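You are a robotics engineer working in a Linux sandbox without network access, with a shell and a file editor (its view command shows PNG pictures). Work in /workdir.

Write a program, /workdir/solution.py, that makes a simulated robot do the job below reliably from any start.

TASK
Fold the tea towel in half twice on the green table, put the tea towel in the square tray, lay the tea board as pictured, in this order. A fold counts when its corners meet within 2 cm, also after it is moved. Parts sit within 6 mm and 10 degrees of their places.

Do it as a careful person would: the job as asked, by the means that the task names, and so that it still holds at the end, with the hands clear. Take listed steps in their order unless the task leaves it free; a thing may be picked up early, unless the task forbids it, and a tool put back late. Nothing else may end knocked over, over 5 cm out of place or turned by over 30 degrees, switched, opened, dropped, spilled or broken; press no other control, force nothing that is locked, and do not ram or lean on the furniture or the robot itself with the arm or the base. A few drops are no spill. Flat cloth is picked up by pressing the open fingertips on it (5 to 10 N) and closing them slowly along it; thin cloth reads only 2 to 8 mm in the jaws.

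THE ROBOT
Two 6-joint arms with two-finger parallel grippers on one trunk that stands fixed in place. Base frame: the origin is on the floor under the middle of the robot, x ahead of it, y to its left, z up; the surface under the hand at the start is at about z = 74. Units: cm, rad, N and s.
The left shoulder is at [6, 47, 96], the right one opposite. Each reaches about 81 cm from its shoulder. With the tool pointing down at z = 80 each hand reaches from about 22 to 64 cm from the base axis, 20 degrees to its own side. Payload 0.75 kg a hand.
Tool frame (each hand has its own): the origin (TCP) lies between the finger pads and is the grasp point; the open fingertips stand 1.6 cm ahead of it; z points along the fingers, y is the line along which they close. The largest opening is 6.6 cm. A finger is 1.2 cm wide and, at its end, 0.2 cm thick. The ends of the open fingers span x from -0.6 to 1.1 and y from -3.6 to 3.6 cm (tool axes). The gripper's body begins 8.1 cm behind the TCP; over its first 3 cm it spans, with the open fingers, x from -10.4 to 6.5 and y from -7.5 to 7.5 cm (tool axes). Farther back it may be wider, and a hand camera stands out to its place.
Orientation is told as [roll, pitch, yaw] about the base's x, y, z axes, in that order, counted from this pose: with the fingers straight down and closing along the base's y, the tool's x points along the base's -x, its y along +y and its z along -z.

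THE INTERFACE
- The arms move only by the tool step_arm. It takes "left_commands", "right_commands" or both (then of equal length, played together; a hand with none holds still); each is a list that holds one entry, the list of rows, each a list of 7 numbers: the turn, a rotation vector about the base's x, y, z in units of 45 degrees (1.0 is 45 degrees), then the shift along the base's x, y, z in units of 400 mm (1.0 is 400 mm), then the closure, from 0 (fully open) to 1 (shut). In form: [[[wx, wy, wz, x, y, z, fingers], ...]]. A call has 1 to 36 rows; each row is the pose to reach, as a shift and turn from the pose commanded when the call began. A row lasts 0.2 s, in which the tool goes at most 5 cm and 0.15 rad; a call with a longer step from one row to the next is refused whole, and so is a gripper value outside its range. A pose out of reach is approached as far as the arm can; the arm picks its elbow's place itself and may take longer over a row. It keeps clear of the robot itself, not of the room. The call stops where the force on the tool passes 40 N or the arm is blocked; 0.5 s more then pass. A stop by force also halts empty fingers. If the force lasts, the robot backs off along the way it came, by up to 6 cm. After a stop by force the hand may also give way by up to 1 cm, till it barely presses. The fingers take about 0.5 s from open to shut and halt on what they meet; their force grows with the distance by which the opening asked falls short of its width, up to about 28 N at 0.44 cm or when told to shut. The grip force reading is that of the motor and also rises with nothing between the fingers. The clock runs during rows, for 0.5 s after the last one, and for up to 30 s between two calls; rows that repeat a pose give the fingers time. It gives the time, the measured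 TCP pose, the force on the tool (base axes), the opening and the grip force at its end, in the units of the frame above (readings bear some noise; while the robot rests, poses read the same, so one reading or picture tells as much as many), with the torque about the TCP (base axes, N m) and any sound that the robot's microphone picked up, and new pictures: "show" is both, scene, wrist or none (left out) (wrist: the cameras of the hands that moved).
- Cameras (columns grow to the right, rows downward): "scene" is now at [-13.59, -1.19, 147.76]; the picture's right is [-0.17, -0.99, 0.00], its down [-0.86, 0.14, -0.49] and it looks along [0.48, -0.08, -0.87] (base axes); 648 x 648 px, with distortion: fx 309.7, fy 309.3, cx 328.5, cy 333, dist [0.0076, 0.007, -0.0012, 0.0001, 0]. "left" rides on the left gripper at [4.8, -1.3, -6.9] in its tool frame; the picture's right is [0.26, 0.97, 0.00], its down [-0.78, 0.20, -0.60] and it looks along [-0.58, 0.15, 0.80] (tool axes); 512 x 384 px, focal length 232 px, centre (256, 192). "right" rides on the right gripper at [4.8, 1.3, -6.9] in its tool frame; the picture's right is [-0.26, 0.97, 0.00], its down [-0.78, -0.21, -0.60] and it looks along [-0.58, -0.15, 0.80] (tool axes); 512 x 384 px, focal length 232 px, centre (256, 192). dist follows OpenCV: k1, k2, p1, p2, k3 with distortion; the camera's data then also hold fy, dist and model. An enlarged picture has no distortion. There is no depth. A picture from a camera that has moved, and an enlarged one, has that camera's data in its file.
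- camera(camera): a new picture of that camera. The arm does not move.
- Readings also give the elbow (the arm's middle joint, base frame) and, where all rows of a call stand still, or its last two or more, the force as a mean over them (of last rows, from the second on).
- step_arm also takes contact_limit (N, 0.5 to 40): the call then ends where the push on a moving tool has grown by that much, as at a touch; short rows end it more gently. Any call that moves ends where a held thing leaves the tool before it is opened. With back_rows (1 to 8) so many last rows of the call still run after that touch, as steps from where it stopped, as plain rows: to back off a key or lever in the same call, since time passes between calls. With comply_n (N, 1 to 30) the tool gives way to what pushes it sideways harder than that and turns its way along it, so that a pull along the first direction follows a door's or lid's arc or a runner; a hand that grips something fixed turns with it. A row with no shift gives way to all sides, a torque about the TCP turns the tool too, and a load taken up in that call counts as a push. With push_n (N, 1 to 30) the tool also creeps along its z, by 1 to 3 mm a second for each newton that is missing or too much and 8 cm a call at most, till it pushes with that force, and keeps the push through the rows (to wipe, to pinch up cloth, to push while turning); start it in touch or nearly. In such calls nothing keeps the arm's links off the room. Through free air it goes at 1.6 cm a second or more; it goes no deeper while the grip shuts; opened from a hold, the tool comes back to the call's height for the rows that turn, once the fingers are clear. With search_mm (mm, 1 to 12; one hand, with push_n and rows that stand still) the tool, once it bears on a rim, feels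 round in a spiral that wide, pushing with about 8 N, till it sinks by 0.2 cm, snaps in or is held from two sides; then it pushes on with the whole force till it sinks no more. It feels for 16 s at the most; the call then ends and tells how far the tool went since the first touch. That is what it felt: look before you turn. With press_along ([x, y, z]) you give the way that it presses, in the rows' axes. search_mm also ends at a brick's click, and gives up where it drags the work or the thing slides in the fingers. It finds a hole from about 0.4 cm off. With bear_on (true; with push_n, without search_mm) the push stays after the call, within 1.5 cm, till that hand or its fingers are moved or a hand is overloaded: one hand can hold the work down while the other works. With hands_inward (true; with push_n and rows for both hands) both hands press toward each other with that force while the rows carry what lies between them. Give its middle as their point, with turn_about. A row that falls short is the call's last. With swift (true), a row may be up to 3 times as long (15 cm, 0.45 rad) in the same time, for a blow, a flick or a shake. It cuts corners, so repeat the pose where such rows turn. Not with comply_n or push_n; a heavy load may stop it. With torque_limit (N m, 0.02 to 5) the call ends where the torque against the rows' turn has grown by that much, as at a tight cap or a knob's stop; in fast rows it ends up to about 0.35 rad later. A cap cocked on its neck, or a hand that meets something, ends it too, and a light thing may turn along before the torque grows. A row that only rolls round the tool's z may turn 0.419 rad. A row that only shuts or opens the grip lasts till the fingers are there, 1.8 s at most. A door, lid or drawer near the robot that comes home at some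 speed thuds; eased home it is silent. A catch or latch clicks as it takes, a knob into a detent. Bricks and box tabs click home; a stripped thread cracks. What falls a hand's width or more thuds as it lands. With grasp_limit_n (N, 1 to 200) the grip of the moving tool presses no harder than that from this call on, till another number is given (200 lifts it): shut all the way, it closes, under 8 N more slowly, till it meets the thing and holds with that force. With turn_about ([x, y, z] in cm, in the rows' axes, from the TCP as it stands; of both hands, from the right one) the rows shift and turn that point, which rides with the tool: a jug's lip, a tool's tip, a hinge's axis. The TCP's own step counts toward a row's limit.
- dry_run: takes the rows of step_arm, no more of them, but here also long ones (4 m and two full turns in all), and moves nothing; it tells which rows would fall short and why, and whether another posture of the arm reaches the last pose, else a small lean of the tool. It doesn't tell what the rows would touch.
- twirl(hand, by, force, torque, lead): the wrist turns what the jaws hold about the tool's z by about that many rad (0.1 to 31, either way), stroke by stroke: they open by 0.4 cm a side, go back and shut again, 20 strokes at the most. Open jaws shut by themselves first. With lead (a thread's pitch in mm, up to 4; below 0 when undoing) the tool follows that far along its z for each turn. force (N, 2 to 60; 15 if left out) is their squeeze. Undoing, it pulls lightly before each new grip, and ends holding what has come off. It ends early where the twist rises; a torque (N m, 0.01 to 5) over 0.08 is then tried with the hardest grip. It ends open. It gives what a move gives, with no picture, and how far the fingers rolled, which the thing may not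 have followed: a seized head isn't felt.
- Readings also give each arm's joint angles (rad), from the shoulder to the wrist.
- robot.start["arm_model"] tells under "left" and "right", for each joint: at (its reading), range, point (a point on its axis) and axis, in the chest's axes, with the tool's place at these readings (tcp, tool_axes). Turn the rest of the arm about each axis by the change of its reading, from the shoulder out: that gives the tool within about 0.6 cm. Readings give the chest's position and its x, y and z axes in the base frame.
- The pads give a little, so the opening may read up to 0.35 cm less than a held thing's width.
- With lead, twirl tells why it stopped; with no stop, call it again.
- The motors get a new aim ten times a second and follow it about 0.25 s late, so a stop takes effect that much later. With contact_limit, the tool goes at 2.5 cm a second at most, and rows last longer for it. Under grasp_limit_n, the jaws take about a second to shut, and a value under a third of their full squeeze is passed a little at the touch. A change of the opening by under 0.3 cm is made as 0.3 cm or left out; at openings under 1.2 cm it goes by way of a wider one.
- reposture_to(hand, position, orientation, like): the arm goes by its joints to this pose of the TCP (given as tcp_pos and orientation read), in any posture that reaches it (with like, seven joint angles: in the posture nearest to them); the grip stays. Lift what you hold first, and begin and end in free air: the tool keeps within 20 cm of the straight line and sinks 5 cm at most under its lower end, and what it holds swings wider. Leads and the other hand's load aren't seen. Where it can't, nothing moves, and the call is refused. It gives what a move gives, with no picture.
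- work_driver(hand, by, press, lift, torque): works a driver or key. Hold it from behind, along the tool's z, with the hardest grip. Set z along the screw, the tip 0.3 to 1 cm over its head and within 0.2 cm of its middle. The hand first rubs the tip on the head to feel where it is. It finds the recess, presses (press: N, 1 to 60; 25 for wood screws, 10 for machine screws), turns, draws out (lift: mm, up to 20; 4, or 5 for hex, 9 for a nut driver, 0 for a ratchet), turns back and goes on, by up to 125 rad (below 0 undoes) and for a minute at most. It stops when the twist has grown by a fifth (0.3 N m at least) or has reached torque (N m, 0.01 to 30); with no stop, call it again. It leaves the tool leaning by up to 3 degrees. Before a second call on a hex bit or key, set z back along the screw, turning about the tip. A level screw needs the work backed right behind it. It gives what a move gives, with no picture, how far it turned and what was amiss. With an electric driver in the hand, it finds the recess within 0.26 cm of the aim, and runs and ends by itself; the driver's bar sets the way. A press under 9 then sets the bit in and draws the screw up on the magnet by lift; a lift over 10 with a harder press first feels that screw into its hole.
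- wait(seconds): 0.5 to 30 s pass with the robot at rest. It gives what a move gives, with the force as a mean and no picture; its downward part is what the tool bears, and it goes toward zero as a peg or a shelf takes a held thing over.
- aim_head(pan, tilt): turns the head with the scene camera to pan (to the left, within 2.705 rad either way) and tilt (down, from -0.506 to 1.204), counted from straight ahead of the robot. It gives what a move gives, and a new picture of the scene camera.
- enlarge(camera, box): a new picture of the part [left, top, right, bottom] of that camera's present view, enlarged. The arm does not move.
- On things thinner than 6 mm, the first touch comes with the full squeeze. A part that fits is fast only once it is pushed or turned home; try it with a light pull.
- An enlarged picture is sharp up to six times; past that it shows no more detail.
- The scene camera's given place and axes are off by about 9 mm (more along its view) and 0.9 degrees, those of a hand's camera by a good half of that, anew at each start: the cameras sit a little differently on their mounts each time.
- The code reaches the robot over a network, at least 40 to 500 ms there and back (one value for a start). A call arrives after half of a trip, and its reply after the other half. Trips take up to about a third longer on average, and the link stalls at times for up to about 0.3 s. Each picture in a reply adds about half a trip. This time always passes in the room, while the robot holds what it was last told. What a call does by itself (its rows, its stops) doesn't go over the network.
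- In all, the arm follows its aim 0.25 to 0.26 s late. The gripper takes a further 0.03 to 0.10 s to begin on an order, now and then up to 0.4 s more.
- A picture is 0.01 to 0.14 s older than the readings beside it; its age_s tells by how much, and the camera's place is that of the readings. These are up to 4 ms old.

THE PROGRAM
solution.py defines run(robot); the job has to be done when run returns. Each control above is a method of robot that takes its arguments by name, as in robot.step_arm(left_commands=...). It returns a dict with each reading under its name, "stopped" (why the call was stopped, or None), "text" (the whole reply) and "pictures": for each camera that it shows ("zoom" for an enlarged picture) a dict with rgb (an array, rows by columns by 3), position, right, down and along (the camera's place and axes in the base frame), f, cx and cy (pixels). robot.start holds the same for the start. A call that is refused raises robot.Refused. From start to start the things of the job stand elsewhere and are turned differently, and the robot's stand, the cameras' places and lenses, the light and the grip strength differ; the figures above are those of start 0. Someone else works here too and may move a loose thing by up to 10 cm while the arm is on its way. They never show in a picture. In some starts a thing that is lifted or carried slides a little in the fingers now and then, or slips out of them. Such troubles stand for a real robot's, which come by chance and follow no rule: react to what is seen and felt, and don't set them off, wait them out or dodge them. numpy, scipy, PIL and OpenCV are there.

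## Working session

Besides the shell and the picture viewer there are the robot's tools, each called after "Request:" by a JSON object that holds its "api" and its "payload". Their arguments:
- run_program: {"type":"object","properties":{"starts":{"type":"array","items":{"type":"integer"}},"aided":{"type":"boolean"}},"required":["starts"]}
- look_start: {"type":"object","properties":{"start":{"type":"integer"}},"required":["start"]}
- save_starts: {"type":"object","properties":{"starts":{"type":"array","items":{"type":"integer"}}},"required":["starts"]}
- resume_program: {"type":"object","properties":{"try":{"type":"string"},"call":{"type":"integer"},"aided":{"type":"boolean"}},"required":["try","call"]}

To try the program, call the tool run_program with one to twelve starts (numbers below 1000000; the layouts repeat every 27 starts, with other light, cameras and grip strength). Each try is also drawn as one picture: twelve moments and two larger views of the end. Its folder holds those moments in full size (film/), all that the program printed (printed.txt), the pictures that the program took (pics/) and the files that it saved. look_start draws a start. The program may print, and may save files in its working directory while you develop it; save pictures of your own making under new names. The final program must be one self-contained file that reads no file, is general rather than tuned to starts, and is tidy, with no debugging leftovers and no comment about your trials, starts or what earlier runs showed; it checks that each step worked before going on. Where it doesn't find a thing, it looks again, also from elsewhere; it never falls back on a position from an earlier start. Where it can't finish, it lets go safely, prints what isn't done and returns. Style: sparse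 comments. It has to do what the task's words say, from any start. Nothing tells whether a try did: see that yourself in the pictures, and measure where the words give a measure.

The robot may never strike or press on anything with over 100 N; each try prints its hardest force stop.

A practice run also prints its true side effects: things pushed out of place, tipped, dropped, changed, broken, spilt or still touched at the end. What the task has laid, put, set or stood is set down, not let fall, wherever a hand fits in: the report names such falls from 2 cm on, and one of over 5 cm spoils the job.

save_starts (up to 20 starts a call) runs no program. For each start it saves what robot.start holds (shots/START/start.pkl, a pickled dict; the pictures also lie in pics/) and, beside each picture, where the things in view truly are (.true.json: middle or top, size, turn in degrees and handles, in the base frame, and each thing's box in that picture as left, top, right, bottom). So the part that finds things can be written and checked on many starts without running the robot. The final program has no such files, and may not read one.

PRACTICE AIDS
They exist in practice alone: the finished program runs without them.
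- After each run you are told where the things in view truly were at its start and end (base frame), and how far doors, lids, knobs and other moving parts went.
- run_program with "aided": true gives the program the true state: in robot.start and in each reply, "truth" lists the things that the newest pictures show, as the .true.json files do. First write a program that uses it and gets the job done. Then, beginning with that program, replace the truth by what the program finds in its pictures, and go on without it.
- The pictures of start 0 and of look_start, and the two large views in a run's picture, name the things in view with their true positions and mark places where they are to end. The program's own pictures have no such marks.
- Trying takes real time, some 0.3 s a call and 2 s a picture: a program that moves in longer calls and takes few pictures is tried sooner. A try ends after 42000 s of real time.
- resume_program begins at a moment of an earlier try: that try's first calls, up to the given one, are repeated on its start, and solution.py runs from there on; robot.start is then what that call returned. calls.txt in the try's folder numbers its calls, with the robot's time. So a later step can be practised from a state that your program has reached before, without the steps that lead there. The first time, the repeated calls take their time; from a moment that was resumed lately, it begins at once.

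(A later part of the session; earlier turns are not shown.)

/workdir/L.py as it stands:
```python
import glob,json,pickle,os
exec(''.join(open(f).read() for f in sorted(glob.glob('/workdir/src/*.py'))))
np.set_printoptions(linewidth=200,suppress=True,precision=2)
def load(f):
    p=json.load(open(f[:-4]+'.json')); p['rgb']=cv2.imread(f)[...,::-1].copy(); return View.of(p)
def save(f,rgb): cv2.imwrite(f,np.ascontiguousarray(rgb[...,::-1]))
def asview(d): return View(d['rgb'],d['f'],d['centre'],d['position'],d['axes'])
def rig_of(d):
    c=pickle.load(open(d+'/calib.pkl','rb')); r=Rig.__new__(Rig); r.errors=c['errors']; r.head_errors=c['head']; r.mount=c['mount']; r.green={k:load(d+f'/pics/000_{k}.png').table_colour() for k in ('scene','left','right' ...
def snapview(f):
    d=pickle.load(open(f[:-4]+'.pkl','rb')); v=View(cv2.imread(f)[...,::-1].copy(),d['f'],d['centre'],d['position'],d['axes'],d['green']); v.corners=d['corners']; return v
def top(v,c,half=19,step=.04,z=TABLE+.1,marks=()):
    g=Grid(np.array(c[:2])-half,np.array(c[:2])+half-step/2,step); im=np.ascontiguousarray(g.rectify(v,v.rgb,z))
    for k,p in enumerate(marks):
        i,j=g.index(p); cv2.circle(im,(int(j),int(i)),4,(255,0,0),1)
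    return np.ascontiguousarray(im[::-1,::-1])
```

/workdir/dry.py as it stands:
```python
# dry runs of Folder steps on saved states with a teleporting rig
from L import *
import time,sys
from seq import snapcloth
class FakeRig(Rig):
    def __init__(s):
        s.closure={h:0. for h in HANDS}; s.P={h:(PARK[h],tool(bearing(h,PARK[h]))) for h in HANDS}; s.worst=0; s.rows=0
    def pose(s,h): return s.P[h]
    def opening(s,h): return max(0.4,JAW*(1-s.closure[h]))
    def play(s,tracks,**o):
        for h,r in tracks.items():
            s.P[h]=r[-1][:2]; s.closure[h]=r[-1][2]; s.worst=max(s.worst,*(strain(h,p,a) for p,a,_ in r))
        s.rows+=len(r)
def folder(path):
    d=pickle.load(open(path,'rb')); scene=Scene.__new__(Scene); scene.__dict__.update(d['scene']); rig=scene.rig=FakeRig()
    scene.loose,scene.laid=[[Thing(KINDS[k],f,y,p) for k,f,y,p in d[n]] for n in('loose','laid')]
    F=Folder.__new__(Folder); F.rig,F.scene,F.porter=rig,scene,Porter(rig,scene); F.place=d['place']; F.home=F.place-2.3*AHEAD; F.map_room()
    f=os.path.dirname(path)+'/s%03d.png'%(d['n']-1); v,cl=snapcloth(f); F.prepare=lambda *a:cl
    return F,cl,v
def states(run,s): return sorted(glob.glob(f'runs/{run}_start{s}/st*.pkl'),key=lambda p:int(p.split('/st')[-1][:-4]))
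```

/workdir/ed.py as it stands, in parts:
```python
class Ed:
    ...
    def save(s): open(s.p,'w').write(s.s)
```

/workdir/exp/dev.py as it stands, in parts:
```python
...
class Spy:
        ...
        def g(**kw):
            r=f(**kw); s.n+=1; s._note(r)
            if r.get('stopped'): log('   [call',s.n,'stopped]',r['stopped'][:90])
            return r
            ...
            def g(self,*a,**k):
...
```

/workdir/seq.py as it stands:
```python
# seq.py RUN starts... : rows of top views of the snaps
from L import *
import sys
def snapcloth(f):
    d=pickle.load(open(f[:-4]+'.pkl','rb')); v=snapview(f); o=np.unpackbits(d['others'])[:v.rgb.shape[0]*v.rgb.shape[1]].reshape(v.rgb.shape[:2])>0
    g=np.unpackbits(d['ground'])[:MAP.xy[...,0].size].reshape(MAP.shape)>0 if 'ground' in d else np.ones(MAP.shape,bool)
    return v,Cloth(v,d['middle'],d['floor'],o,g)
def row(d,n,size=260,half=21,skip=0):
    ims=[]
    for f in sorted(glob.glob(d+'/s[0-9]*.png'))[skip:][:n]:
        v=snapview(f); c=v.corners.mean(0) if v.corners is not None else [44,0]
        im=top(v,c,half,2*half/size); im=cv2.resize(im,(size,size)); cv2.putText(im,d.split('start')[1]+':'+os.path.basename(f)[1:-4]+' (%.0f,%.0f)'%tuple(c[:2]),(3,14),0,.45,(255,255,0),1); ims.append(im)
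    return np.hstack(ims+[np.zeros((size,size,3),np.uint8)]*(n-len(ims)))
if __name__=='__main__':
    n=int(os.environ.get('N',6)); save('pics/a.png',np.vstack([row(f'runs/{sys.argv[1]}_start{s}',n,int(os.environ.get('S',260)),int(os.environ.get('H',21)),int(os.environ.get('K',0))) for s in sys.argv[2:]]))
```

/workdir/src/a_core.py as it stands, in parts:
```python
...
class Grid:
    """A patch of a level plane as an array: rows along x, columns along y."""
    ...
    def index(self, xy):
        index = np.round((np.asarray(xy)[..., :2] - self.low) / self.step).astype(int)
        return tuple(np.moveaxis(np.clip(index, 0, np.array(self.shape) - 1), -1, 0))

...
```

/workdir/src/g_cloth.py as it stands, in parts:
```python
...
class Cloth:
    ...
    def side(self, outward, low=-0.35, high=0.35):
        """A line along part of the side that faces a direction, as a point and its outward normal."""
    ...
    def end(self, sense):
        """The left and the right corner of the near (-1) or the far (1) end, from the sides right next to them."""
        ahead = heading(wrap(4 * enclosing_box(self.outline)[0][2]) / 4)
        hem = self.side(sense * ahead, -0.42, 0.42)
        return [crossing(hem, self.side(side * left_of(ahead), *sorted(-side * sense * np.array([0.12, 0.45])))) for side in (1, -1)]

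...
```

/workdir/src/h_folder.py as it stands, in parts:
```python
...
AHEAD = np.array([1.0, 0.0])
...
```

```bash
cd /workdir && sed -n 292,470p src/h_folder.py
```

```text
    def hanging(self, ahead, height, span, tilt=0.0):
        """Both hands holding the towel across the folding place, some way ahead of its middle."""
        return {hand: holding(hand, self.place + [ahead, side * span / 2], height, -side * np.pi / 2,
                              [tilt, -side * inward_lean(span)]) for hand, side in SIDE.items()}

    def lifting(self, grips, middle):
        """From the pinches up to where the towel hangs free, across the folding place."""
        centre = (grips["left"].xy + grips["right"].xy) / 2
        chord = grips["left"].xy - grips["right"].xy
        span, spin = norm(chord) - 0.6, wrap(np.pi / 2 - angle_of(chord))
        steps = [poses(grips, 3)]
        for xy, height, part in ((blend(centre, middle, 0.3), 10, 0.05), (blend(centre, middle, 0.7), 18, 0.2),
                                 (blend(middle, self.place, 0.2), 24, 0.4), (blend(middle, self.place, 0.5), 28, 0.6),
                                 (blend(middle, self.place, 0.8), 30, 0.8), (self.place, 30, 1.0)):
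            across = heading(angle_of(chord) + part * spin)
            steps.append({})
            for hand, side in SIDE.items():
                grip = grips[hand]
                yaw = grip.yaw + part * (spin + wrap(-side * np.pi / 2 - spin - grip.yaw))
                lean = blend(grip.lean, -side * inward_lean(span) * across, min(1, 2 * part))
                steps[-1][hand] = holding(hand, xy + side * span / 2 * across, height, yaw, lean)
        return steps

    def raised(self, step):
        """A step with each hand lifted a little where it would touch something."""
        rises = np.arange(0, 3.6, 0.5)
        return {hand: (position + next((rise for rise in rises if self.room.spare(position + rise * UP, axes, 3.0) > 0.3), 0) * UP, axes)
                for hand, (position, axes) in step.items()}

    def laying(self, span, sense):
        """The cost and the poses of a stroke that lays the hanging towel down, as long as the hands reach.

        Coming down, the hands point onward and go back a little, so that the hem does not get under the towel.
        """
        drop = TOWEL - INSET - 1.7
        parts = np.array([0, 0, 0.04, 0.17, 0.35, 0.58, 0.78, 0.9, 1.03, 1.02, 0.96])
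        heights = (drop + 5, drop + 5, drop + 2.8, drop, drop - 3.7, drop - 8.2, 10.5, 7.5, 4.2, 2.2, 0.9)
        tilts = sense * np.array([0, 0, 0, 0, 0, 0.15, 0.35, 0.55, 0.7, 0.65, 0.1])
        edge = self.edge - self.place[0]
        ends = sense * np.array([-17, 9.3])
        best = np.inf, None
        for shift, share in product((0, 1.5, 3, 4.5, 7, 10), (1.0, 0.5)):
            first, last = np.maximum(ends - shift, np.minimum(ends, edge + (0.5 if sense > 0 else 8.5)))
            level = [self.hanging(ahead, height, span, tilt)
                     for ahead, height, tilt in zip(blend(first, last, parts), heights, share * tilts)]
            steps = list(map(self.raised, level))
            cost = self.effort(steps, 3.0) + 0.2 * shift + 0.6 * (np.ptp(ends) - abs(last - first)) + 3 * (1 - share)
            cost += 0.6 * sum(steps[-1][hand][0][2] - level[-1][hand][0][2] for hand in HANDS)
            best = (cost, steps) if cost < best[0] else best
            if best[0] < 0.2 * shift + 1.5:
                break
        return best

    def plan_spreading(self, cloth, flip=False, crosswise=0.0):
        """The best way to lift the towel with both hands: the grips, the sense of the stroke, whether it is taut."""
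        @cache
        def ways(hand, index, sector):
            xy = cloth.outline[index] + INSET * left_of(cloth.tangents[index])
            return self.grips_at(hand, xy, sector * 0.05, (0.0, -0.25, 0.25, -0.5, 0.5))[:16]

        strokes = {sense: self.laying(18.0, sense)[0] + 2.5 * (sense < 0) for sense in (1, -1)}
        best, plan = -np.inf, None
        for worth, first, second, taut in islice(cloth.pairs(crosswise), 120):
            if worth < best + 2:
                break
            along = angle_of(cloth.outline[second] - cloth.outline[first])
            yaws = along + np.clip(wrap(angle_of(cloth.tangents[[first, second]]) - along), -0.5, 0.5) + [0, np.pi]
            for side, hands in ((1, HANDS[::-1]), (-1, HANDS)):
                if side * np.sin(along) < -0.35:
                    continue
                sense = -side if flip else side
                choices = {hand: ways(hand, index, round(yaw / 0.05)) for hand, index, yaw in zip(hands, (first, second), yaws)}
                for cost, grips in islice(together(**choices), 3):
                    cost += self.effort(self.lifting(grips, cloth.middle), 0.5) + strokes[sense] - min(strokes.values())
                    if worth - cost > best:
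                        best, plan = worth - cost, (grips, sense, taut)
        return plan

    def span(self):
        return norm(self.tips("left") - self.tips("right"))

    def stretch(self):
        """Draw the hands apart till the cloth between them holds them back."""
        span = self.span()
        while span < 23 and all(map(self.holds, HANDS)):
            before = span
            stopped = not self.follow([self.hanging(0, 30, span + 2)], rows=3)
            span = self.span()
            if stopped or span < before + 1.0:
                return span - 1.0
        return span

    def spread_by_two(self, cloth, grips, sense, taut):
        """Lift the towel with both hands and lay it down in one stroke that smooths it."""
        if self.pinch(grips, 3.4) and self.lift(self.lifting(grips, cloth.middle)):
            _, stroke = self.laying(self.span() if taut else self.stretch(), sense)
            if stroke and all(map(self.holds, HANDS)) and self.follow(stroke, speed=2.2):
                return self.unpinch(3.0 * sense * AHEAD)
        return self.put_down()

    def touches(self, hand, xy, floor=TABLE):
        """The ways to press a fingertip on a point with their costs, the best first."""
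        return self.grips_at(hand, xy, bearing(hand, xy), (0.0, -0.4, 0.4, -0.8, 0.8), floor=floor)

    def slide(self, grips, shifts):
        """Press fingertips on the cloth and slide each through its shifts."""
        rig = self.rig
        self.hover(grips, 0.8)
        if self.press(grips, 3.0):
            ways = {hand: rig.position(hand) + at(np.atleast_2d(shifts[hand]), 0.0) for hand in grips}
            speed = np.clip(max(np.abs(shift).max() for shift in shifts.values()) / 10, 0.5, 1.2)
            rig.move({hand: [(point, None, None) for point in way] for hand, way in ways.items()},
                     speed=speed, push_n=3.0, **PRESSING)
        self.leave(list(grips))

    def smooth(self, cloth, tried):
        """Pull the ends of a side apart that lie too near to each other; tells whether there is such a side."""
        ends = cloth.ends.copy()
        ends[cloth.ears] = cloth.corners[cloth.ears]
        points = ends + (2.2 + 2 * np.isin(range(4), cloth.ears))[:, None] * unit(cloth.middle - ends)
        touches = [{hand: self.touches(hand, point)[:12] for hand in HANDS} for point in points]
        plans = []
        for first, second in permutations(range(4), 2):
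            slack = TOWEL - min(norm(ends[first] - ends[second]), norm(cloth.corners[first] - cloth.corners[second]) + 0.2)
            outward, side = unit(points[first] - points[second]), frozenset((first, second))
            if (first - second) % 2 == 0 or not 1.25 + 0.25 * bool(cloth.ears) < slack < tried.get(side, np.inf) - 0.3:
                continue
            for cost, grips in islice(together(touches[first]["left"], touches[second]["right"], 4.0), int(outward[1] > -0.5)):
                shifts = {hand: sense * (slack / 2 + 1.3) * outward for hand, sense in SIDE.items()}
                plans.append((0.3 * cost - slack, side, slack, grips, shifts))
            for hand in HANDS if slack > 1.5 else ():
                for cost, grip in touches[first][hand][:1]:
                    plans.append((6 + 0.3 * cost - 0.5 * (outward @ AHEAD), side, slack, {hand: grip}, {hand: min(slack + 1, 6) * outward}))
        for _, side, slack, grips, shifts in sorted(plans, key=lambda plan: plan[0]):
            if self.effort([{hand: replace(grip, xy=grip.xy + 0.6 * shifts[hand]).pose() for hand, grip in grips.items()}], 0.8) < np.inf:
                tried[side] = slack
                self.slide(grips, shifts)
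                return True
        return False

    def rub(self, cloth, ear):
        """Roll out a corner that is turned over on top, while the other hand holds the towel down."""
        corner = cloth.corners[ear]
        outward, lack = unit(corner - cloth.middle), norm(cloth.outline - corner).min()
        shift = (2 * lack + 1) * outward
        plans = []
        for hand, turned in product(HANDS, (0.0, -0.3, 0.3)):
            start, pin = corner - (2 * lack - 0.3) * outward, corner - 25 * heading(angle_of(outward) + turned)
            ways = {hand: [(cost + self.effort([{hand: replace(grip, xy=start + 0.7 * shift).pose()}], 0.8), grip)
                           for cost, grip in self.touches(hand, start)[:25]], other(hand): self.touches(other(hand), pin)[:12]}
            plans += [(cost + 3 * abs(turned), hand, grips) for cost, grips in islice(together(**ways, gap=4.0), 1) if cost < np.inf]
        for _, hand, grips in sorted(plans, key=lambda plan: plan[0])[:1]:
            self.slide(grips, {hand: shift, other(hand): np.zeros(2)})
        return bool(plans)

    def cure(self, cloth, tried):
        """Do something against the flaws of the open towel; tells whether anything was left to try."""
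        if self.smooth(cloth, tried):
            return True
        for ear in cloth.ears:
            if ear not in tried and "comb" not in tried:
                tried[ear] = 0
                if self.rub(cloth, ear):
                    return True
        if "comb" in tried or not self.comb(cloth):
            return False
        tried.clear()
        tried["comb"] = 0
        return True

    def drag(self, points, shifts):
        """Slide the whole towel by a point for each hand; tells whether the hands reach that."""
        def reachable(hand, point, way):
            ways = [(cost + self.effort([{hand: replace(grip, xy=point + shift).pose()} for shift in way], 0.8), grip)
                    for cost, grip in self.touches(hand, point)[:25]]
            return [way for way in ways if way[0] < np.inf]

        for _, grips in islice(together(*map(reachable, HANDS, points, shifts)), 1):
```

```bash
cd /workdir && grep -hE "(observe|in_hand|carry) cup( exp|\[)" runs/013_start10/log.txt | sed -e 's/  */ /g' | cut -c1-170 | tail -22; echo; grep -hE "observe (cup|cup stand) exp.* 7[56]\.[46] *\]" runs/013_start*/log.txt | sed -e 's/  */ /g' -e 's/exp \[[^]]*\]//' | cut -c1-120; echo; grep -h "in_hand" runs/013_start*/log.txt | sed -e 's/  */ /g' -e 's/ exp \[[^]]*\]//' | cut -c1-120 | grep cup
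```

```text
 #100 in_hand cup exp [ 43.95 -45.94 78.9 ] seen-exp [0. 0.08 0. ] true-exp [ 0.02 0.01 -0. ] tilt 0 open 4.98
 #106 observe cup exp [ 44.21 -46.14 76.4 ] seen-exp [-0.24 0.08 0. ] true-exp [-0.24 0.01 0. ] tilt 0 proof 0.92 yaw 0.00 open 6.57
#92-106 t=201.7 rt=373 carry cup[ 30.16 -11.52 74. ]y0.00p0.95 cup[ 44.21 -46.14 76.4 ]y0.00p0.00 <right c0.0 l0 60>0> -> True
 #108 observe cup exp [ 43.97 -46.06 76.4 ] seen-exp [ 0.04 -0.04 0. ] true-exp [-0. -0.07 0. ] tilt 0 proof 0.91 yaw 0.00 open 6.57
 #114 in_hand cup exp [ 44.01 -46.15 78.84] seen-exp [0. 0.08 0. ] true-exp [-0.05 0.02 -0.04] tilt 0 open 4.98
 #120 observe cup exp [ 44.21 -46.14 76.4 ] seen-exp [-0.48 0.2 0. ] true-exp [-0.14 0.01 -0.4 ] tilt 10 proof 0.62 yaw 0.00 open 6.6
#106-120 t=223.0 rt=416 carry cup[ 43.97 -46.06 76.4 ]y0.00p0.95 cup[ 44.21 -46.14 76.4 ]y0.00p0.00 <right c0.0 l0 0>0> -> True
 #122 observe cup exp [ 43.73 -45.94 76.4 ] seen-exp [ 0. -0.04 0. ] true-exp [ 0.34 -0.19 -0.4 ] tilt 10 proof 0.60 yaw 0.00 open 6.6
 #128 in_hand cup exp [ 44.05 -46.26 78.9 ] seen-exp [-0.08 0.08 0. ] true-exp [ 0.31 -0.07 -0.4 ] tilt 10 open 4.92
 #138 observe cup exp [ 44.21 -46.14 76.4 ] seen-exp [-0.28 0.2 0. ] true-exp [ 0.26 0.01 -0.6 ] tilt 16 proof 0.60 yaw 0.00 open 6.6
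#120-138 t=248.7 rt=469 carry cup[ 43.73 -45.94 76.4 ]y0.00p0.95 cup[ 44.21 -46.14 76.4 ]y0.00p0.00 <right c0.0 l0 0>0> -> True
 #144 observe cup exp [37.28 22.32 74. ] seen-exp [ 0. -0.04 0. ] true-exp [-0.11 -0.05 0. ] tilt 0 proof 0.81 yaw 0.00 open 6.6
 #155 observe cup exp [29.2 1.6 74. ] seen-exp [0.04 0.04 0. ] true-exp [-0.03 -0.03 0. ] tilt 0 proof 0.85 yaw 0.00 open 6.57
#142-155 t=277.8 rt=516 carry cup[37.28 22.32 74. ]y0.00p0.94 cup[29.2 1.6 74. ]y0.00p0.00 <left c0.0 l0 320>300> -> True
 #158 observe cup exp [29.24 1.64 74. ] seen-exp [0.04 0. 0. ] true-exp [-0.07 -0.07 0. ] tilt 0 proof 0.87 yaw 0.00 open 6.6
 #165 in_hand cup exp [ 39.69 -38.64 79.75] seen-exp [-0.12 0.04 0. ] true-exp [-0.03 0.01 -0.15] tilt 1 open 4.92
 #170 observe cup exp [ 39.5 -39.03 76.4 ] seen-exp [ 0.04 -0.04 0. ] true-exp [-0.03 -0.1 0. ] tilt 0 proof 0.90 yaw 0.00 open 6.6
#155-170 t=308.5 rt=567 carry cup[29.24 1.64 74. ]y0.00p0.94 cup[ 39.5 -39.03 76.4 ]y0.00p0.00 <right c0.0 l0 60>10> -> True
 #176 observe cup exp [50.72 0.48 74. ] seen-exp [0.04 0. 0. ] true-exp [-0.15 -0.01 0. ] tilt 0 proof 0.81 yaw 0.00 open 6.6
 #183 in_hand cup exp [ 34.31 -45.53 79.6 ] seen-exp [-0.04 -0.2 0. ] true-exp [ 0.06 -0.1 -0.1 ] tilt 1 open 5.02
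 #189 observe cup exp [ 34.45 -45.96 76.4 ] seen-exp [0.12 0.16 0. ] true-exp [0.11 0.02 0. ] tilt 0 proof 0.88 yaw 0.00 open 6.6
#174-189 t=342.9 rt=623 carry cup[50.72 0.48 74. ]y0.00p0.90 cup[ 34.45 -45.96 76.4 ]y0.00p0.00 <right c1.8 l30 50>60> -> True

 #38 observe cup stand  seen-exp [-0.08 -0.12 0. ] true-exp [-0.11 -0.16 0. ] tilt 0 proof 0.90 yaw 0.00 open 6.58
 #56 observe cup stand  seen-exp [0. 0.16 0. ] true-exp [0.05 0.2 0. ] tilt 0 proof 0.98 yaw 0.00 open 6.58
 #86 observe cup stand  seen-exp [-0.04 0.04 0. ] true-exp [-0.01 -0.03 0. ] tilt 0 proof 0.93 yaw 0.00 open 6.58
 #103 observe cup  seen-exp [ 0.08 -0.04 0. ] true-exp [ 0.17 -0.04 0. ] tilt 0 proof 0.90 yaw 0.00 open 6.55
 #135 observe cup  seen-exp [0.08 0.04 0. ] true-exp [0.15 0.04 0. ] tilt 0 proof 0.90 yaw 0.00 open 6.6
 #165 observe cup  seen-exp [ 0. -0.12 0. ] true-exp [ 0.03 -0.17 0. ] tilt 0 proof 0.90 yaw 0.00 open 6.6
 #37 observe cup stand  seen-exp [0.08 0. 0. ] true-exp [0.04 0.01 0. ] tilt 0 proof 0.94 yaw 0.00 open 6.6
 #54 observe cup stand  seen-exp [0. 0. 0.] true-exp [-0.03 -0.1 0. ] tilt 0 proof 0.88 yaw 0.00 open 6.57
 #88 observe cup stand  seen-exp [-0.08 -0.04 0. ] true-exp [-0.07 -0.12 0. ] tilt 0 proof 0.94 yaw 0.00 open 6.57
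 #106 observe cup  seen-exp [-0.24 0.08 0. ] true-exp [-0.24 0.01 0. ] tilt 0 proof 0.92 yaw 0.00 open 6.57
 #108 observe cup  seen-exp [ 0.04 -0.04 0. ] true-exp [-0. -0.07 0. ] tilt 0 proof 0.91 yaw 0.00 open 6.57
 #120 observe cup  seen-exp [-0.48 0.2 0. ] true-exp [-0.14 0.01 -0.4 ] tilt 10 proof 0.62 yaw 0.00 open 6.6
 #122 observe cup  seen-exp [ 0. -0.04 0. ] true-exp [ 0.34 -0.19 -0.4 ] tilt 10 proof 0.60 yaw 0.00 open 6.6
 #138 observe cup  seen-exp [-0.28 0.2 0. ] true-exp [ 0.26 0.01 -0.6 ] tilt 16 proof 0.60 yaw 0.00 open 6.6
 #170 observe cup  seen-exp [ 0.04 -0.04 0. ] true-exp [-0.03 -0.1 0. ] tilt 0 proof 0.90 yaw 0.00 open 6.6
 #189 observe cup  seen-exp [0.12 0.16 0. ] true-exp [0.11 0.02 0. ] tilt 0 proof 0.88 yaw 0.00 open 6.6
 #39 observe cup stand  seen-exp [0.2 0. 0. ] true-exp [ 0.2 -0.02 0. ] tilt 0 proof 0.89 yaw 0.00 open 6.55
 #75 observe cup stand  seen-exp [0. 0. 0.] true-exp [-0.02 -0.05 0. ] tilt 0 proof 0.78 yaw 0.00 open 6.55
 #124 observe cup stand  seen-exp [-0.04 0.04 0. ] true-exp [-0.08 0.05 0. ] tilt 0 proof 0.84 yaw 0.00 open 6.57
 #144 observe cup  seen-exp [0.04 0.04 0. ] true-exp [-0. 0.08 0. ] tilt 0 proof 0.95 yaw 0.00 open 6.57
 #162 observe cup  seen-exp [0. 0.12 0. ] true-exp [-0.02 0.15 0. ] tilt 0 proof 0.78 yaw 0.00 open 6.55
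 #193 observe cup  seen-exp [-0.04 -0.04 0. ] true-exp [-0.04 -0.09 0. ] tilt 0 proof 0.85 yaw 0.00 open 6.59
 #39 observe cup stand  seen-exp [0.72 0.44 0. ] true-exp [ 0.47 0.36 -0.1 ] tilt 4 proof 0.60 yaw 0.00 open 6.59
 #41 observe cup stand  seen-exp [-0.08 -0.04 0. ] true-exp [-0.25 -0.08 -0.1 ] tilt 4 proof 0.67 yaw 0.00 open 6.59
 #52 observe cup stand  seen-exp [-0.16 -0.12 0. ] true-exp [-0.23 -0.14 0. ] tilt 0 proof 0.81 yaw 0.00 open 6.59
 #74 observe cup stand  seen-exp [0.12 0.08 0. ] true-exp [0.04 0.05 0. ] tilt 0 proof 0.89 yaw 0.00 open 6.59

 #33 in_hand cup stand seen-exp [0. 0.12 0. ] true-exp [ 0.04 0.01 -0.06] tilt 0 open 5.59
 #50 in_hand cup stand seen-exp [0.08 0.04 0. ] true-exp [ 0.09 0.11 -0.14] tilt 1 open 5.59
 #81 in_hand cup stand seen-exp [-0.08 0. 0. ] true-exp [-0.01 -0.02 -0.05] tilt 0 open 5.59
 #98 in_hand cup seen-exp [-0.08 0.08 0. ] true-exp [ 0.02 0.04 -0.05] tilt 0 open 5.07
 #130 in_hand cup seen-exp [-0.08 0.04 0. ] true-exp [ 0.03 -0.02 -0.05] tilt 0 open 5.02
 #160 in_hand cup seen-exp [0. 0.04 0. ] true-exp [ 0.08 -0. 0.04] tilt 1 open 4.91
 #32 in_hand cup stand seen-exp [0.08 0.04 0. ] true-exp [ 0.04 0.08 -0.09] tilt 1 open 5.61
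 #49 in_hand cup stand seen-exp [-0.08 -0.04 0. ] true-exp [-0.07 -0.12 -0.19] tilt 1 open 5.58
 #83 in_hand cup stand seen-exp [-0.08 0. 0. ] true-exp [-0.07 -0.07 -0.15] tilt 1 open 5.58
 #100 in_hand cup seen-exp [0. 0.08 0. ] true-exp [ 0.02 0.01 -0. ] tilt 0 open 4.98
 #114 in_hand cup seen-exp [0. 0.08 0. ] true-exp [-0.05 0.02 -0.04] tilt 0 open 4.98
 #128 in_hand cup seen-exp [-0.08 0.08 0. ] true-exp [ 0.31 -0.07 -0.4 ] tilt 10 open 4.92
 #165 in_hand cup seen-exp [-0.12 0.04 0. ] true-exp [-0.03 0.01 -0.15] tilt 1 open 4.92
 #183 in_hand cup seen-exp [-0.04 -0.2 0. ] true-exp [ 0.06 -0.1 -0.1 ] tilt 1 open 5.02
 #33 in_hand cup stand seen-exp [0. 0.04 0. ] true-exp [-0.08 0.07 0.01] tilt 0 open 5.56
 #65 in_hand cup stand seen-exp [-0.04 0.04 0. ] true-exp [-0.12 -0.04 -0.08] tilt 1 open 5.56
 #118 in_hand cup stand seen-exp [ 0. -0.08 0. ] true-exp [-0.06 -0.07 -0.05] tilt 0 open 5.56
 #138 in_hand cup seen-exp [0. 0. 0.] true-exp [0.01 0.03 0.01] tilt 1 open 4.98
 #157 in_hand cup seen-exp [-0.12 -0.04 0. ] true-exp [-0.11 0.03 -0.07] tilt 1 open 5.06
 #188 in_hand cup seen-exp [-0.04 0.04 0. ] true-exp [ 0.01 0.03 -0.04] tilt 0 open 5.04
 #32 in_hand cup stand seen-exp [-0.44 -0.2 0. ] true-exp [-0.19 -0.09 -0.37] tilt 0 open 5.54
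 #47 in_hand cup stand seen-exp [0.04 0.04 0. ] true-exp [-0.19 -0.12 -0.09] tilt 3 open 5.54
 #64 in_hand cup stand seen-exp [-0.04 0. 0. ] true-exp [-0.09 0.08 -0.16] tilt 0 open 5.62
```

```bash
cd /workdir && cat fake.py | head -70; cat fz.py; for d in runs/075_start*; do grep -hE "set_aside" $d/log.txt | awk -v d=$d '{n++; if ($NF=="False") f++} END{printf "%s %d/%d; ", d, f, n}'; done
```

```text
from L import *
from plans import things
import time
KN={'cup stand':STAND,'celadon cup':CUP,'small clay pot':POT,'steel infuser':INFUSER,'clay lid':LID}
def fake_scene(s):
    T=things(s); S=Scene.__new__(Scene); S.loose=[]; S.laid=[]; S.clutter=np.full(MAP.shape,TABLE)
    for t in T:
        n=t['name']; c=t.get('centre',t.get('top')); pl=np.array([c[0],c[1],np.radians(t.get('yaw',0))])
        if n in KN: S.loose.append(Thing(KN[n],at(c,TABLE),pl[2] if 'pot' in n else 0.))
        elif n=='basket': S.tray=pl
        elif 'tea board' in n: S.board=pl
        elif n=='green table': S.ground=within(pl,np.array(t['size'])+[0,2.5],MAP.xy); tab=c
        elif 'towel' in n:
            S.towel=fill_hull(np.zeros(MAP.shape,np.uint8),np.stack(MAP.index(np.array(t['corners']+t['own_corners'])),-1)[:,::-1])>0
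    S.clutter[(MAP.xy[...,0]>tab[0]+14)&(MAP.xy[...,1]>tab[1]-44)&(MAP.xy[...,1]<tab[1]-2)]=TABLE+30
    S.clutter[(MAP.xy[...,1]>tab[1]+23)]=TABLE+2
    return S
def goals(b):
    G=[Thing(STAND,at(on_board(b,r),DECK)) for r in STAND_RINGS]; G.sort(key=lambda g:g.foot[1])
    G+=[Thing(CUP,g.foot+.8*UP) for g in G]; p=at(on_board(b,POT_RING),DECK)
    return G+[Thing(POT,p,b[2]),Thing(INFUSER,p+2.25*UP),Thing(LID,p+5.3*UP)]
if __name__=='__main__':
  for s in range(27):
    t0=time.time(); S=fake_scene(s); S.towel[:]=False; P=Porter(None,S); out=[]
    for g in goals(S.board):
        c=[t for t in S.loose if t.kind is g.kind]
        if not c: out.append('MISSING'); continue
        t=min(c,key=lambda t:norm(t.foot-g.foot)); o=''
        for k in range(4):
            stop,pl=P.next_leg(t,g) or (None,None)
            if stop is None: o+='FAIL'; break
            r=carry_route(S,t,stop,pl); o+=f'{pl.hand[0]}{np.degrees(pl.lean):.0f}({pl.cost:.1f},h{max(x[0][2] for x in r)-grasp_pose(Thing(t.kind,at([0,0],TABLE)),pl.lean,0)[0][2]:.0f},s{max(strain(pl.hand,*x[:2]) for x in r):.1f})'; t.foot,t.yaw=stop.foot,stop.yaw
            if stop is g: break
        S.loose.remove(t); S.laid.append(t); out.append(g.kind.name[-3:]+':'+o)
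    print(s,' '.join(out),round(time.time()-t0),flush=True)
from fake import *
import sys
ims=[]
def vis(S,area,tag,old):
    h=S.heights(); im=np.zeros(MAP.shape+(3,),np.uint8); im[S.ground]=(170,210,170); im[area]=(230,240,200); im[h>TABLE]=np.stack([np.clip(160-(h-TABLE)*25,0,255)]*3,-1)[h>TABLE]
    im=np.ascontiguousarray(im[::-1,::-1]); px=lambda p:(MAP.shape[1]-1-int(MAP.index(p)[1]),MAP.shape[0]-1-int(MAP.index(p)[0]))
    for t,o in old:
        if norm(t.foot-o)>1: cv2.line(im,px(o),px(t.foot),(255,0,0),1)
    cv2.putText(im,tag,(4,16),0,.5,(255,255,255),1); return im
for s in range(27):
    t0=time.time(); S=fake_scene(s); P=Porter(None,S); S.survey=lambda:None; out=[]
    def carry(t,p,pl): out.append(f'{t.kind.name[-3:]}:{pl.hand[0]}{np.degrees(pl.lean):.0f}({pl.cost:.1f})'); t.foot=p.foot; return True
    P.carry=carry; old=[(t,t.foot.copy()) for t in S.loose]
    c=S.folding_place(); area=within(at(c,0.),FOLDING_SIZE,MAP.xy); P.clear(area)
    left=[t.kind.name for t in S.loose if MAP.distance_to(area)[MAP.index(t.foot)]<t.kind.span-.3]
    print(s,c,out,'LEFT' if left else '',left,round(time.time()-t0),flush=True); ims.append(vis(S,area,str(s),old))
ims.append(0*ims[0]); save('pics/a.png',np.vstack([np.hstack(ims[i:i+4]) for i in range(0,28,4)]))
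runs/075_start12 0/2; runs/075_start14 0/3; runs/075_start21 0/3; runs/075_start3 0/4; runs/075_start30 0/4; runs/075_start39 0/2; runs/075_start41 0/3; runs/075_start48 0/4; runs/075_start57 0/4; runs/075_start68 0/3; runs/075_start84 0/4; runs/075_start95 0/3; 
```

```bash
cd /workdir && grep -nE "gather|V = |V\[" data/h_folder_075.py | cut -c1-200; for s in 41 68 95 30 57 84 12 39 21 48; do echo -n "$s: "; grep -hE "jaws" runs/075_start$s/log.txt | grep -v SNAP | sed -e 's/  */ /g' | cut -c1-110 | head -3 | tr '\n' '|'; echo; done; grep -n "def snapcloth" -A12 seq.py
```

```text
15:V = {"narrow": 4.7, "pitch": 0.75, "wide": 4.2, "roll": 1.45, "landing": 1.45, "off": 0.2, "depth": 1.6, "bias": 0.85, "legs": 13.0, "taut": 0.3,
169:    def gather(self, grips, width, narrow):
581:                               roll=-side * blend(V["roll"], V["landing"], part)).pose(height) for hand, side in SIDE.items()}
595:            tip = at(grip.xy + (depth - RIDGE_INSET) * heading(grip.yaw) - V["off"] * ahead, TABLE - 0.3 * np.sin(roll))
604:            grips = {hand: Grip(middle + side * RIDGE_INSET * across - V["bias"] * AHEAD, angle_of(side * across),
605:                                V["pitch"] - more if side > 0 else V["pitch"] - 0.1 + more) for (hand, side), middle in zip(SIDE.items(), middles)}
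606:            steps = [poses(grips), *(poses(self.scooping(grips, depth, V["roll"], V["wide"])) for depth in (-1.5, V["depth"]))]
607:            plans.append((self.effort(steps[:1], JAW, 1.0) + self.effort(steps[1:], V["wide"]) + 10 * more, grips))
621:                held = self.scooping(grips, V["depth"], V["roll"], 0.0)
628:            lift, lay = self.quartering(grips, (self.tips("right") - self.tips("left"))[:2] @ across + V["taut"], crease)
639:        ridge = self.gather(grips, JAW, V["narrow"])
645:        outside, inside = (self.scooping(ridge, depth, V["roll"], V["wide"]) for depth in (-1.5, V["depth"]))
646:        self.hover(outside, V["wide"])
652:        held = self.scooping(ridge, V["depth"], V["roll"], 0.0)
692:        pitches = np.linspace(grip.pitch, min(grip.pitch, 0.1 if V["along"] else 0.6), len(way))
706:                for cost, grip in (self.grips_at("left", middle + 5.0 * outward + aside * left_of(outward), angle_of(outward), pitches=PITCHES[:6]) if V["along"] else
735:        if V["along"]:
736:            taken = self.pinch({"left": grip}, V["take"], 0.15)
738:            self.gather({"left": grip}, 5.0, 2.4)
742:            self.release(["left"], 2.8, (1 - V["along"]) * 1.4 * onward)
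41: 
68: 
95: 
30: 
57: 
84: 
12: 
39: 
21: 
48: 
4:def snapcloth(f):
5-    d=pickle.load(open(f[:-4]+'.pkl','rb')); v=snapview(f); o=np.unpackbits(d['others'])[:v.rgb.shape[0]*v.rgb.shape[1]].reshape(v.rgb.shape[:2])>0
6-    g=np.unpackbits(d['ground'])[:MAP.xy[...,0].size].reshape(MAP.shape)>0 if 'ground' in d else np.ones(MAP.shape,bool)
7-    return v,Cloth(v,d['middle'],d['floor'],o,g)
8-def row(d,n,size=260,half=21,skip=0):
9-    ims=[]
10-    for f in sorted(glob.glob(d+'/s[0-9]*.png'))[skip:][:n]:
11-        v=snapview(f); c=v.corners.mean(0) if v.corners is not None else [44,0]
12-        im=top(v,c,half,2*half/size); im=cv2.resize(im,(size,size)); cv2.putText(im,d.split('start')[1]+':'+os.path.basename(f)[1:-4]+' (%.0f,%.0f)'%tuple(c[:2]),(3,14),0,.45,(255,255,0),1); ims.append(im)
13-    return np.hstack(ims+[np.zeros((size,size,3),np.uint8)]*(n-len(ims)))
14-if __name__=='__main__':
15-    n=int(os.environ.get('N',6)); save('pics/a.png',np.vstack([row(f'runs/{sys.argv[1]}_start{s}',n,int(os.environ.get('S',260)),int(os.environ.get('H',21)),int(os.environ.get('K',0))) for s in sys.argv[2:]]))
```

```bash
cd /workdir && sed -n 636,656p data/h_folder_075.py; grep -A28 LAYERS runs/075_start41/log.txt | sed -e 's/  */ /g' | cut -c1-170 | tail -22; ls runs/075_start41 | grep png | tail -22 | tr '\n' ' '
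```

```text
    def take_ridge(self, grips):
        """Gather a ridge, put a finger into each of its ends and close on its near flank, where the layers lie flat."""
        rig = self.rig
        ridge = self.gather(grips, JAW, V["narrow"])
        if not ridge:
            return None
        ahead = left_of(heading(ridge["left"].yaw))
        ridge = {hand: replace(grip, xy=grip.xy + ((self.tips(hand)[:2] - grip.xy) @ ahead) * ahead) for hand, grip in ridge.items()}
        self.follow([poses(ridge, 3.5)], rows=3)
        outside, inside = (self.scooping(ridge, depth, V["roll"], V["wide"]) for depth in (-1.5, V["depth"]))
        self.hover(outside, V["wide"])
        if not self.press_true(outside, 3.0):
            return None
        rig.move({hand: [(at(grip.pose()[0], rig.position(hand)[2]), None, None)] for hand, grip in inside.items()},
                 rows=6, push_n=2.0, **PRESSING)
        self.follow([poses(inside, 0.3)], rows=2)
        held = self.scooping(ridge, V["depth"], V["roll"], 0.0)
        rig.move({hand: [(*grip.pose(0.4), 0.0)] for hand, grip in held.items()}, rows=8, grasp_limit_n=200)
        return held

    @staticmethod
 tips [('left', array([42.06, 3.52, 0.53])), ('right', array([42.33, -7.76, 0.49]))]
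 T(13.4,-0.3,z0.3) A(13.5,0.2,z0.1) B(-13.5,0.2,z0.1) U(-13.4,-0.0,z0.2) top 2.4
 abs TU 42.97 26.8 AB 42.97 27.0
#161 t=304.8 rt=1958 SNAP gathL [[29.5, 4.5, 74.1], [56.5, 4.5, 74.1], [56.4, 4.7, 74.2], [29.6, 5.0, 74.3]] open 0.47 top 76.4 jaws [4.53, 4.56]
#162 t=304.8 rt=1974 SNAP gathR [[29.5, 4.5, 74.1], [56.5, 4.5, 74.1], [56.4, 4.7, 74.2], [29.6, 5.0, 74.3]] open 0.48 top 76.4 jaws [4.53, 4.56]
 press [('left', array([41.13, 4.99]), 0.75, array([-0.17, 0.32, 0.53])), ('right', array([41.36, -8.86]), 0.65, array([-0.17, -0.4 , 0.57]))]
 press [('left', array([41.27, 4.74]), 0.75, array([-0.16, 0.42, 0.52])), ('right', array([41.5 , -8.55]), 0.65, array([-0.35, -0.3 , 0.58]))]
#174 t=325.1 rt=2073 SNAP in [[28.9, 4.5, 74.1], [56.5, 4.6, 74.1], [56.3, 4.8, 74.2], [29.1, 5.0, 74.3]] open 0.48 top 76.4 jaws [4.22, 4.22]
 tips [('left', array([40.89, 1.72, 1.63])), ('right', array([41.41, -5.52, 1.67]))]
 T(13.6,-0.3,z0.3) A(13.8,0.2,z0.1) B(-13.8,0.1,z0.1) U(-13.6,-0.1,z0.2) top 2.4
 abs TU 42.67 27.2 AB 42.67 27.6
#175 t=325.1 rt=2077 SNAP inL [[28.9, 4.5, 74.1], [56.5, 4.6, 74.1], [56.3, 4.8, 74.2], [29.1, 5.0, 74.3]] open 0.48 top 76.4 jaws [4.22, 4.22]
#176 t=325.1 rt=2082 SNAP inR [[28.9, 4.5, 74.1], [56.5, 4.6, 74.1], [56.3, 4.8, 74.2], [29.1, 5.0, 74.3]] open 0.48 top 76.4 jaws [4.22, 4.22]
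#178 t=329.2 rt=2107 SNAP took [[28.9, 4.5, 74.1], [56.5, 4.6, 74.1], [56.3, 4.8, 74.2], [29.2, 5.0, 74.3]] open 0.49 top 76.1 jaws [0.28, 0.22]
 tips [('left', array([41.26, 3.18, 0.59])), ('right', array([41.46, -7.2 , 0.43]))]
 T(13.5,-0.3,z0.3) A(13.8,0.2,z0.1) B(-13.8,0.1,z0.1) U(-13.6,-0.1,z0.2) top 2.1
 abs TU 42.72 27.1 AB 42.67 27.6
#179 t=329.2 rt=2115 SNAP tookL [[28.9, 4.5, 74.1], [56.5, 4.6, 74.1], [56.3, 4.8, 74.2], [29.2, 5.0, 74.3]] open 0.49 top 76.1 jaws [0.28, 0.22]
#180 t=329.2 rt=2126 SNAP tookR [[28.9, 4.5, 74.1], [56.5, 4.6, 74.1], [56.3, 4.8, 74.2], [29.2, 5.0, 74.3]] open 0.49 top 76.1 jaws [0.28, 0.22]
#183 t=336.8 rt=2230 SNAP hang [[18.8, 6.2, 80.2], [21.7, 4.9, 76.9], [24.6, 6.0, 77.8], [17.9, 6.5, 80.7]] open 0.13 top 92.4 jaws [0.28, 0.22]
 tips [('left', array([20.78, 5.72, 16.73])), ('right', array([20.9 , -5.38, 16.74]))]
 T(2.9,-0.6,z6.7) A(1.9,-0.3,z6.2) B(-0.9,1.0,z2.9) U(-3.9,-0.1,z3.8) top 18.4
s160_gath.png s161_gathL.png s162_gathR.png s174_in.png s175_inL.png s176_inR.png s178_took.png s179_tookL.png s180_tookR.png s183_hang.png s184_hangL.png s185_hangR.png s187_land.png s188_landL.png s189_landR.png s198.png s205_tgrip.png s206_tgripL.png s209_tland.png s210_tlandL.png s218.png s221_w.png 
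```

```bash
cd /workdir && cat > d11.py <<'E'
from dry import *
v,cl=snapcloth('runs/077_start41/s227.png')
print(v.corners, cl.end(1), cl.side(-AHEAD,-.2,.2), cl.side(-AHEAD,-.35,.35))
o=cl.outline; n=o[(o[:,0]<30)]; print(n[::3].T)
im=top(v,[40,-2],17,.04,marks=list(v.corners)); g=Grid(np.array([40,-2])-17,np.array([40,-2])+17-.02,.04)
for p in o:
    i,j=g.index(p); cv2.circle(im,(im.shape[1]-1-int(j),im.shape[0]-1-int(i)),1,(255,255,0),-1)
save('pics/a.png',im)
E
python3 d11.py
```

```text
[[27.17  3.71 75.  ]
 [55.37  4.91 74.1 ]
 [55.17  5.11 74.2 ]
 [27.07  3.71 76.4 ]] [array([55.7 ,  4.97]), array([ 55.99, -19.75])] (array([27.45, -3.22]), array([-1.  , -0.01])) (array([27.74, -4.22]), array([-1.  , -0.09]))
[[ 29.83  29.24  29.72  29.66  28.92  28.18  27.69  27.57  27.46  27.36  27.38  27.45  27.45  27.46  27.46  27.46  27.46  27.39  27.36  27.39  27.55  27.91  28.4   28.93  29.66  29.65  29.17  29.71]
 [ 10.41   9.94   9.42   3.76   3.86   3.77   3.35   2.61   1.88   1.14   0.39  -0.35  -1.1   -1.85  -2.6   -3.35  -4.1   -4.84  -5.59  -6.34  -7.06  -7.72  -8.28  -8.81  -8.94 -13.17 -13.73 -14.24]]
```

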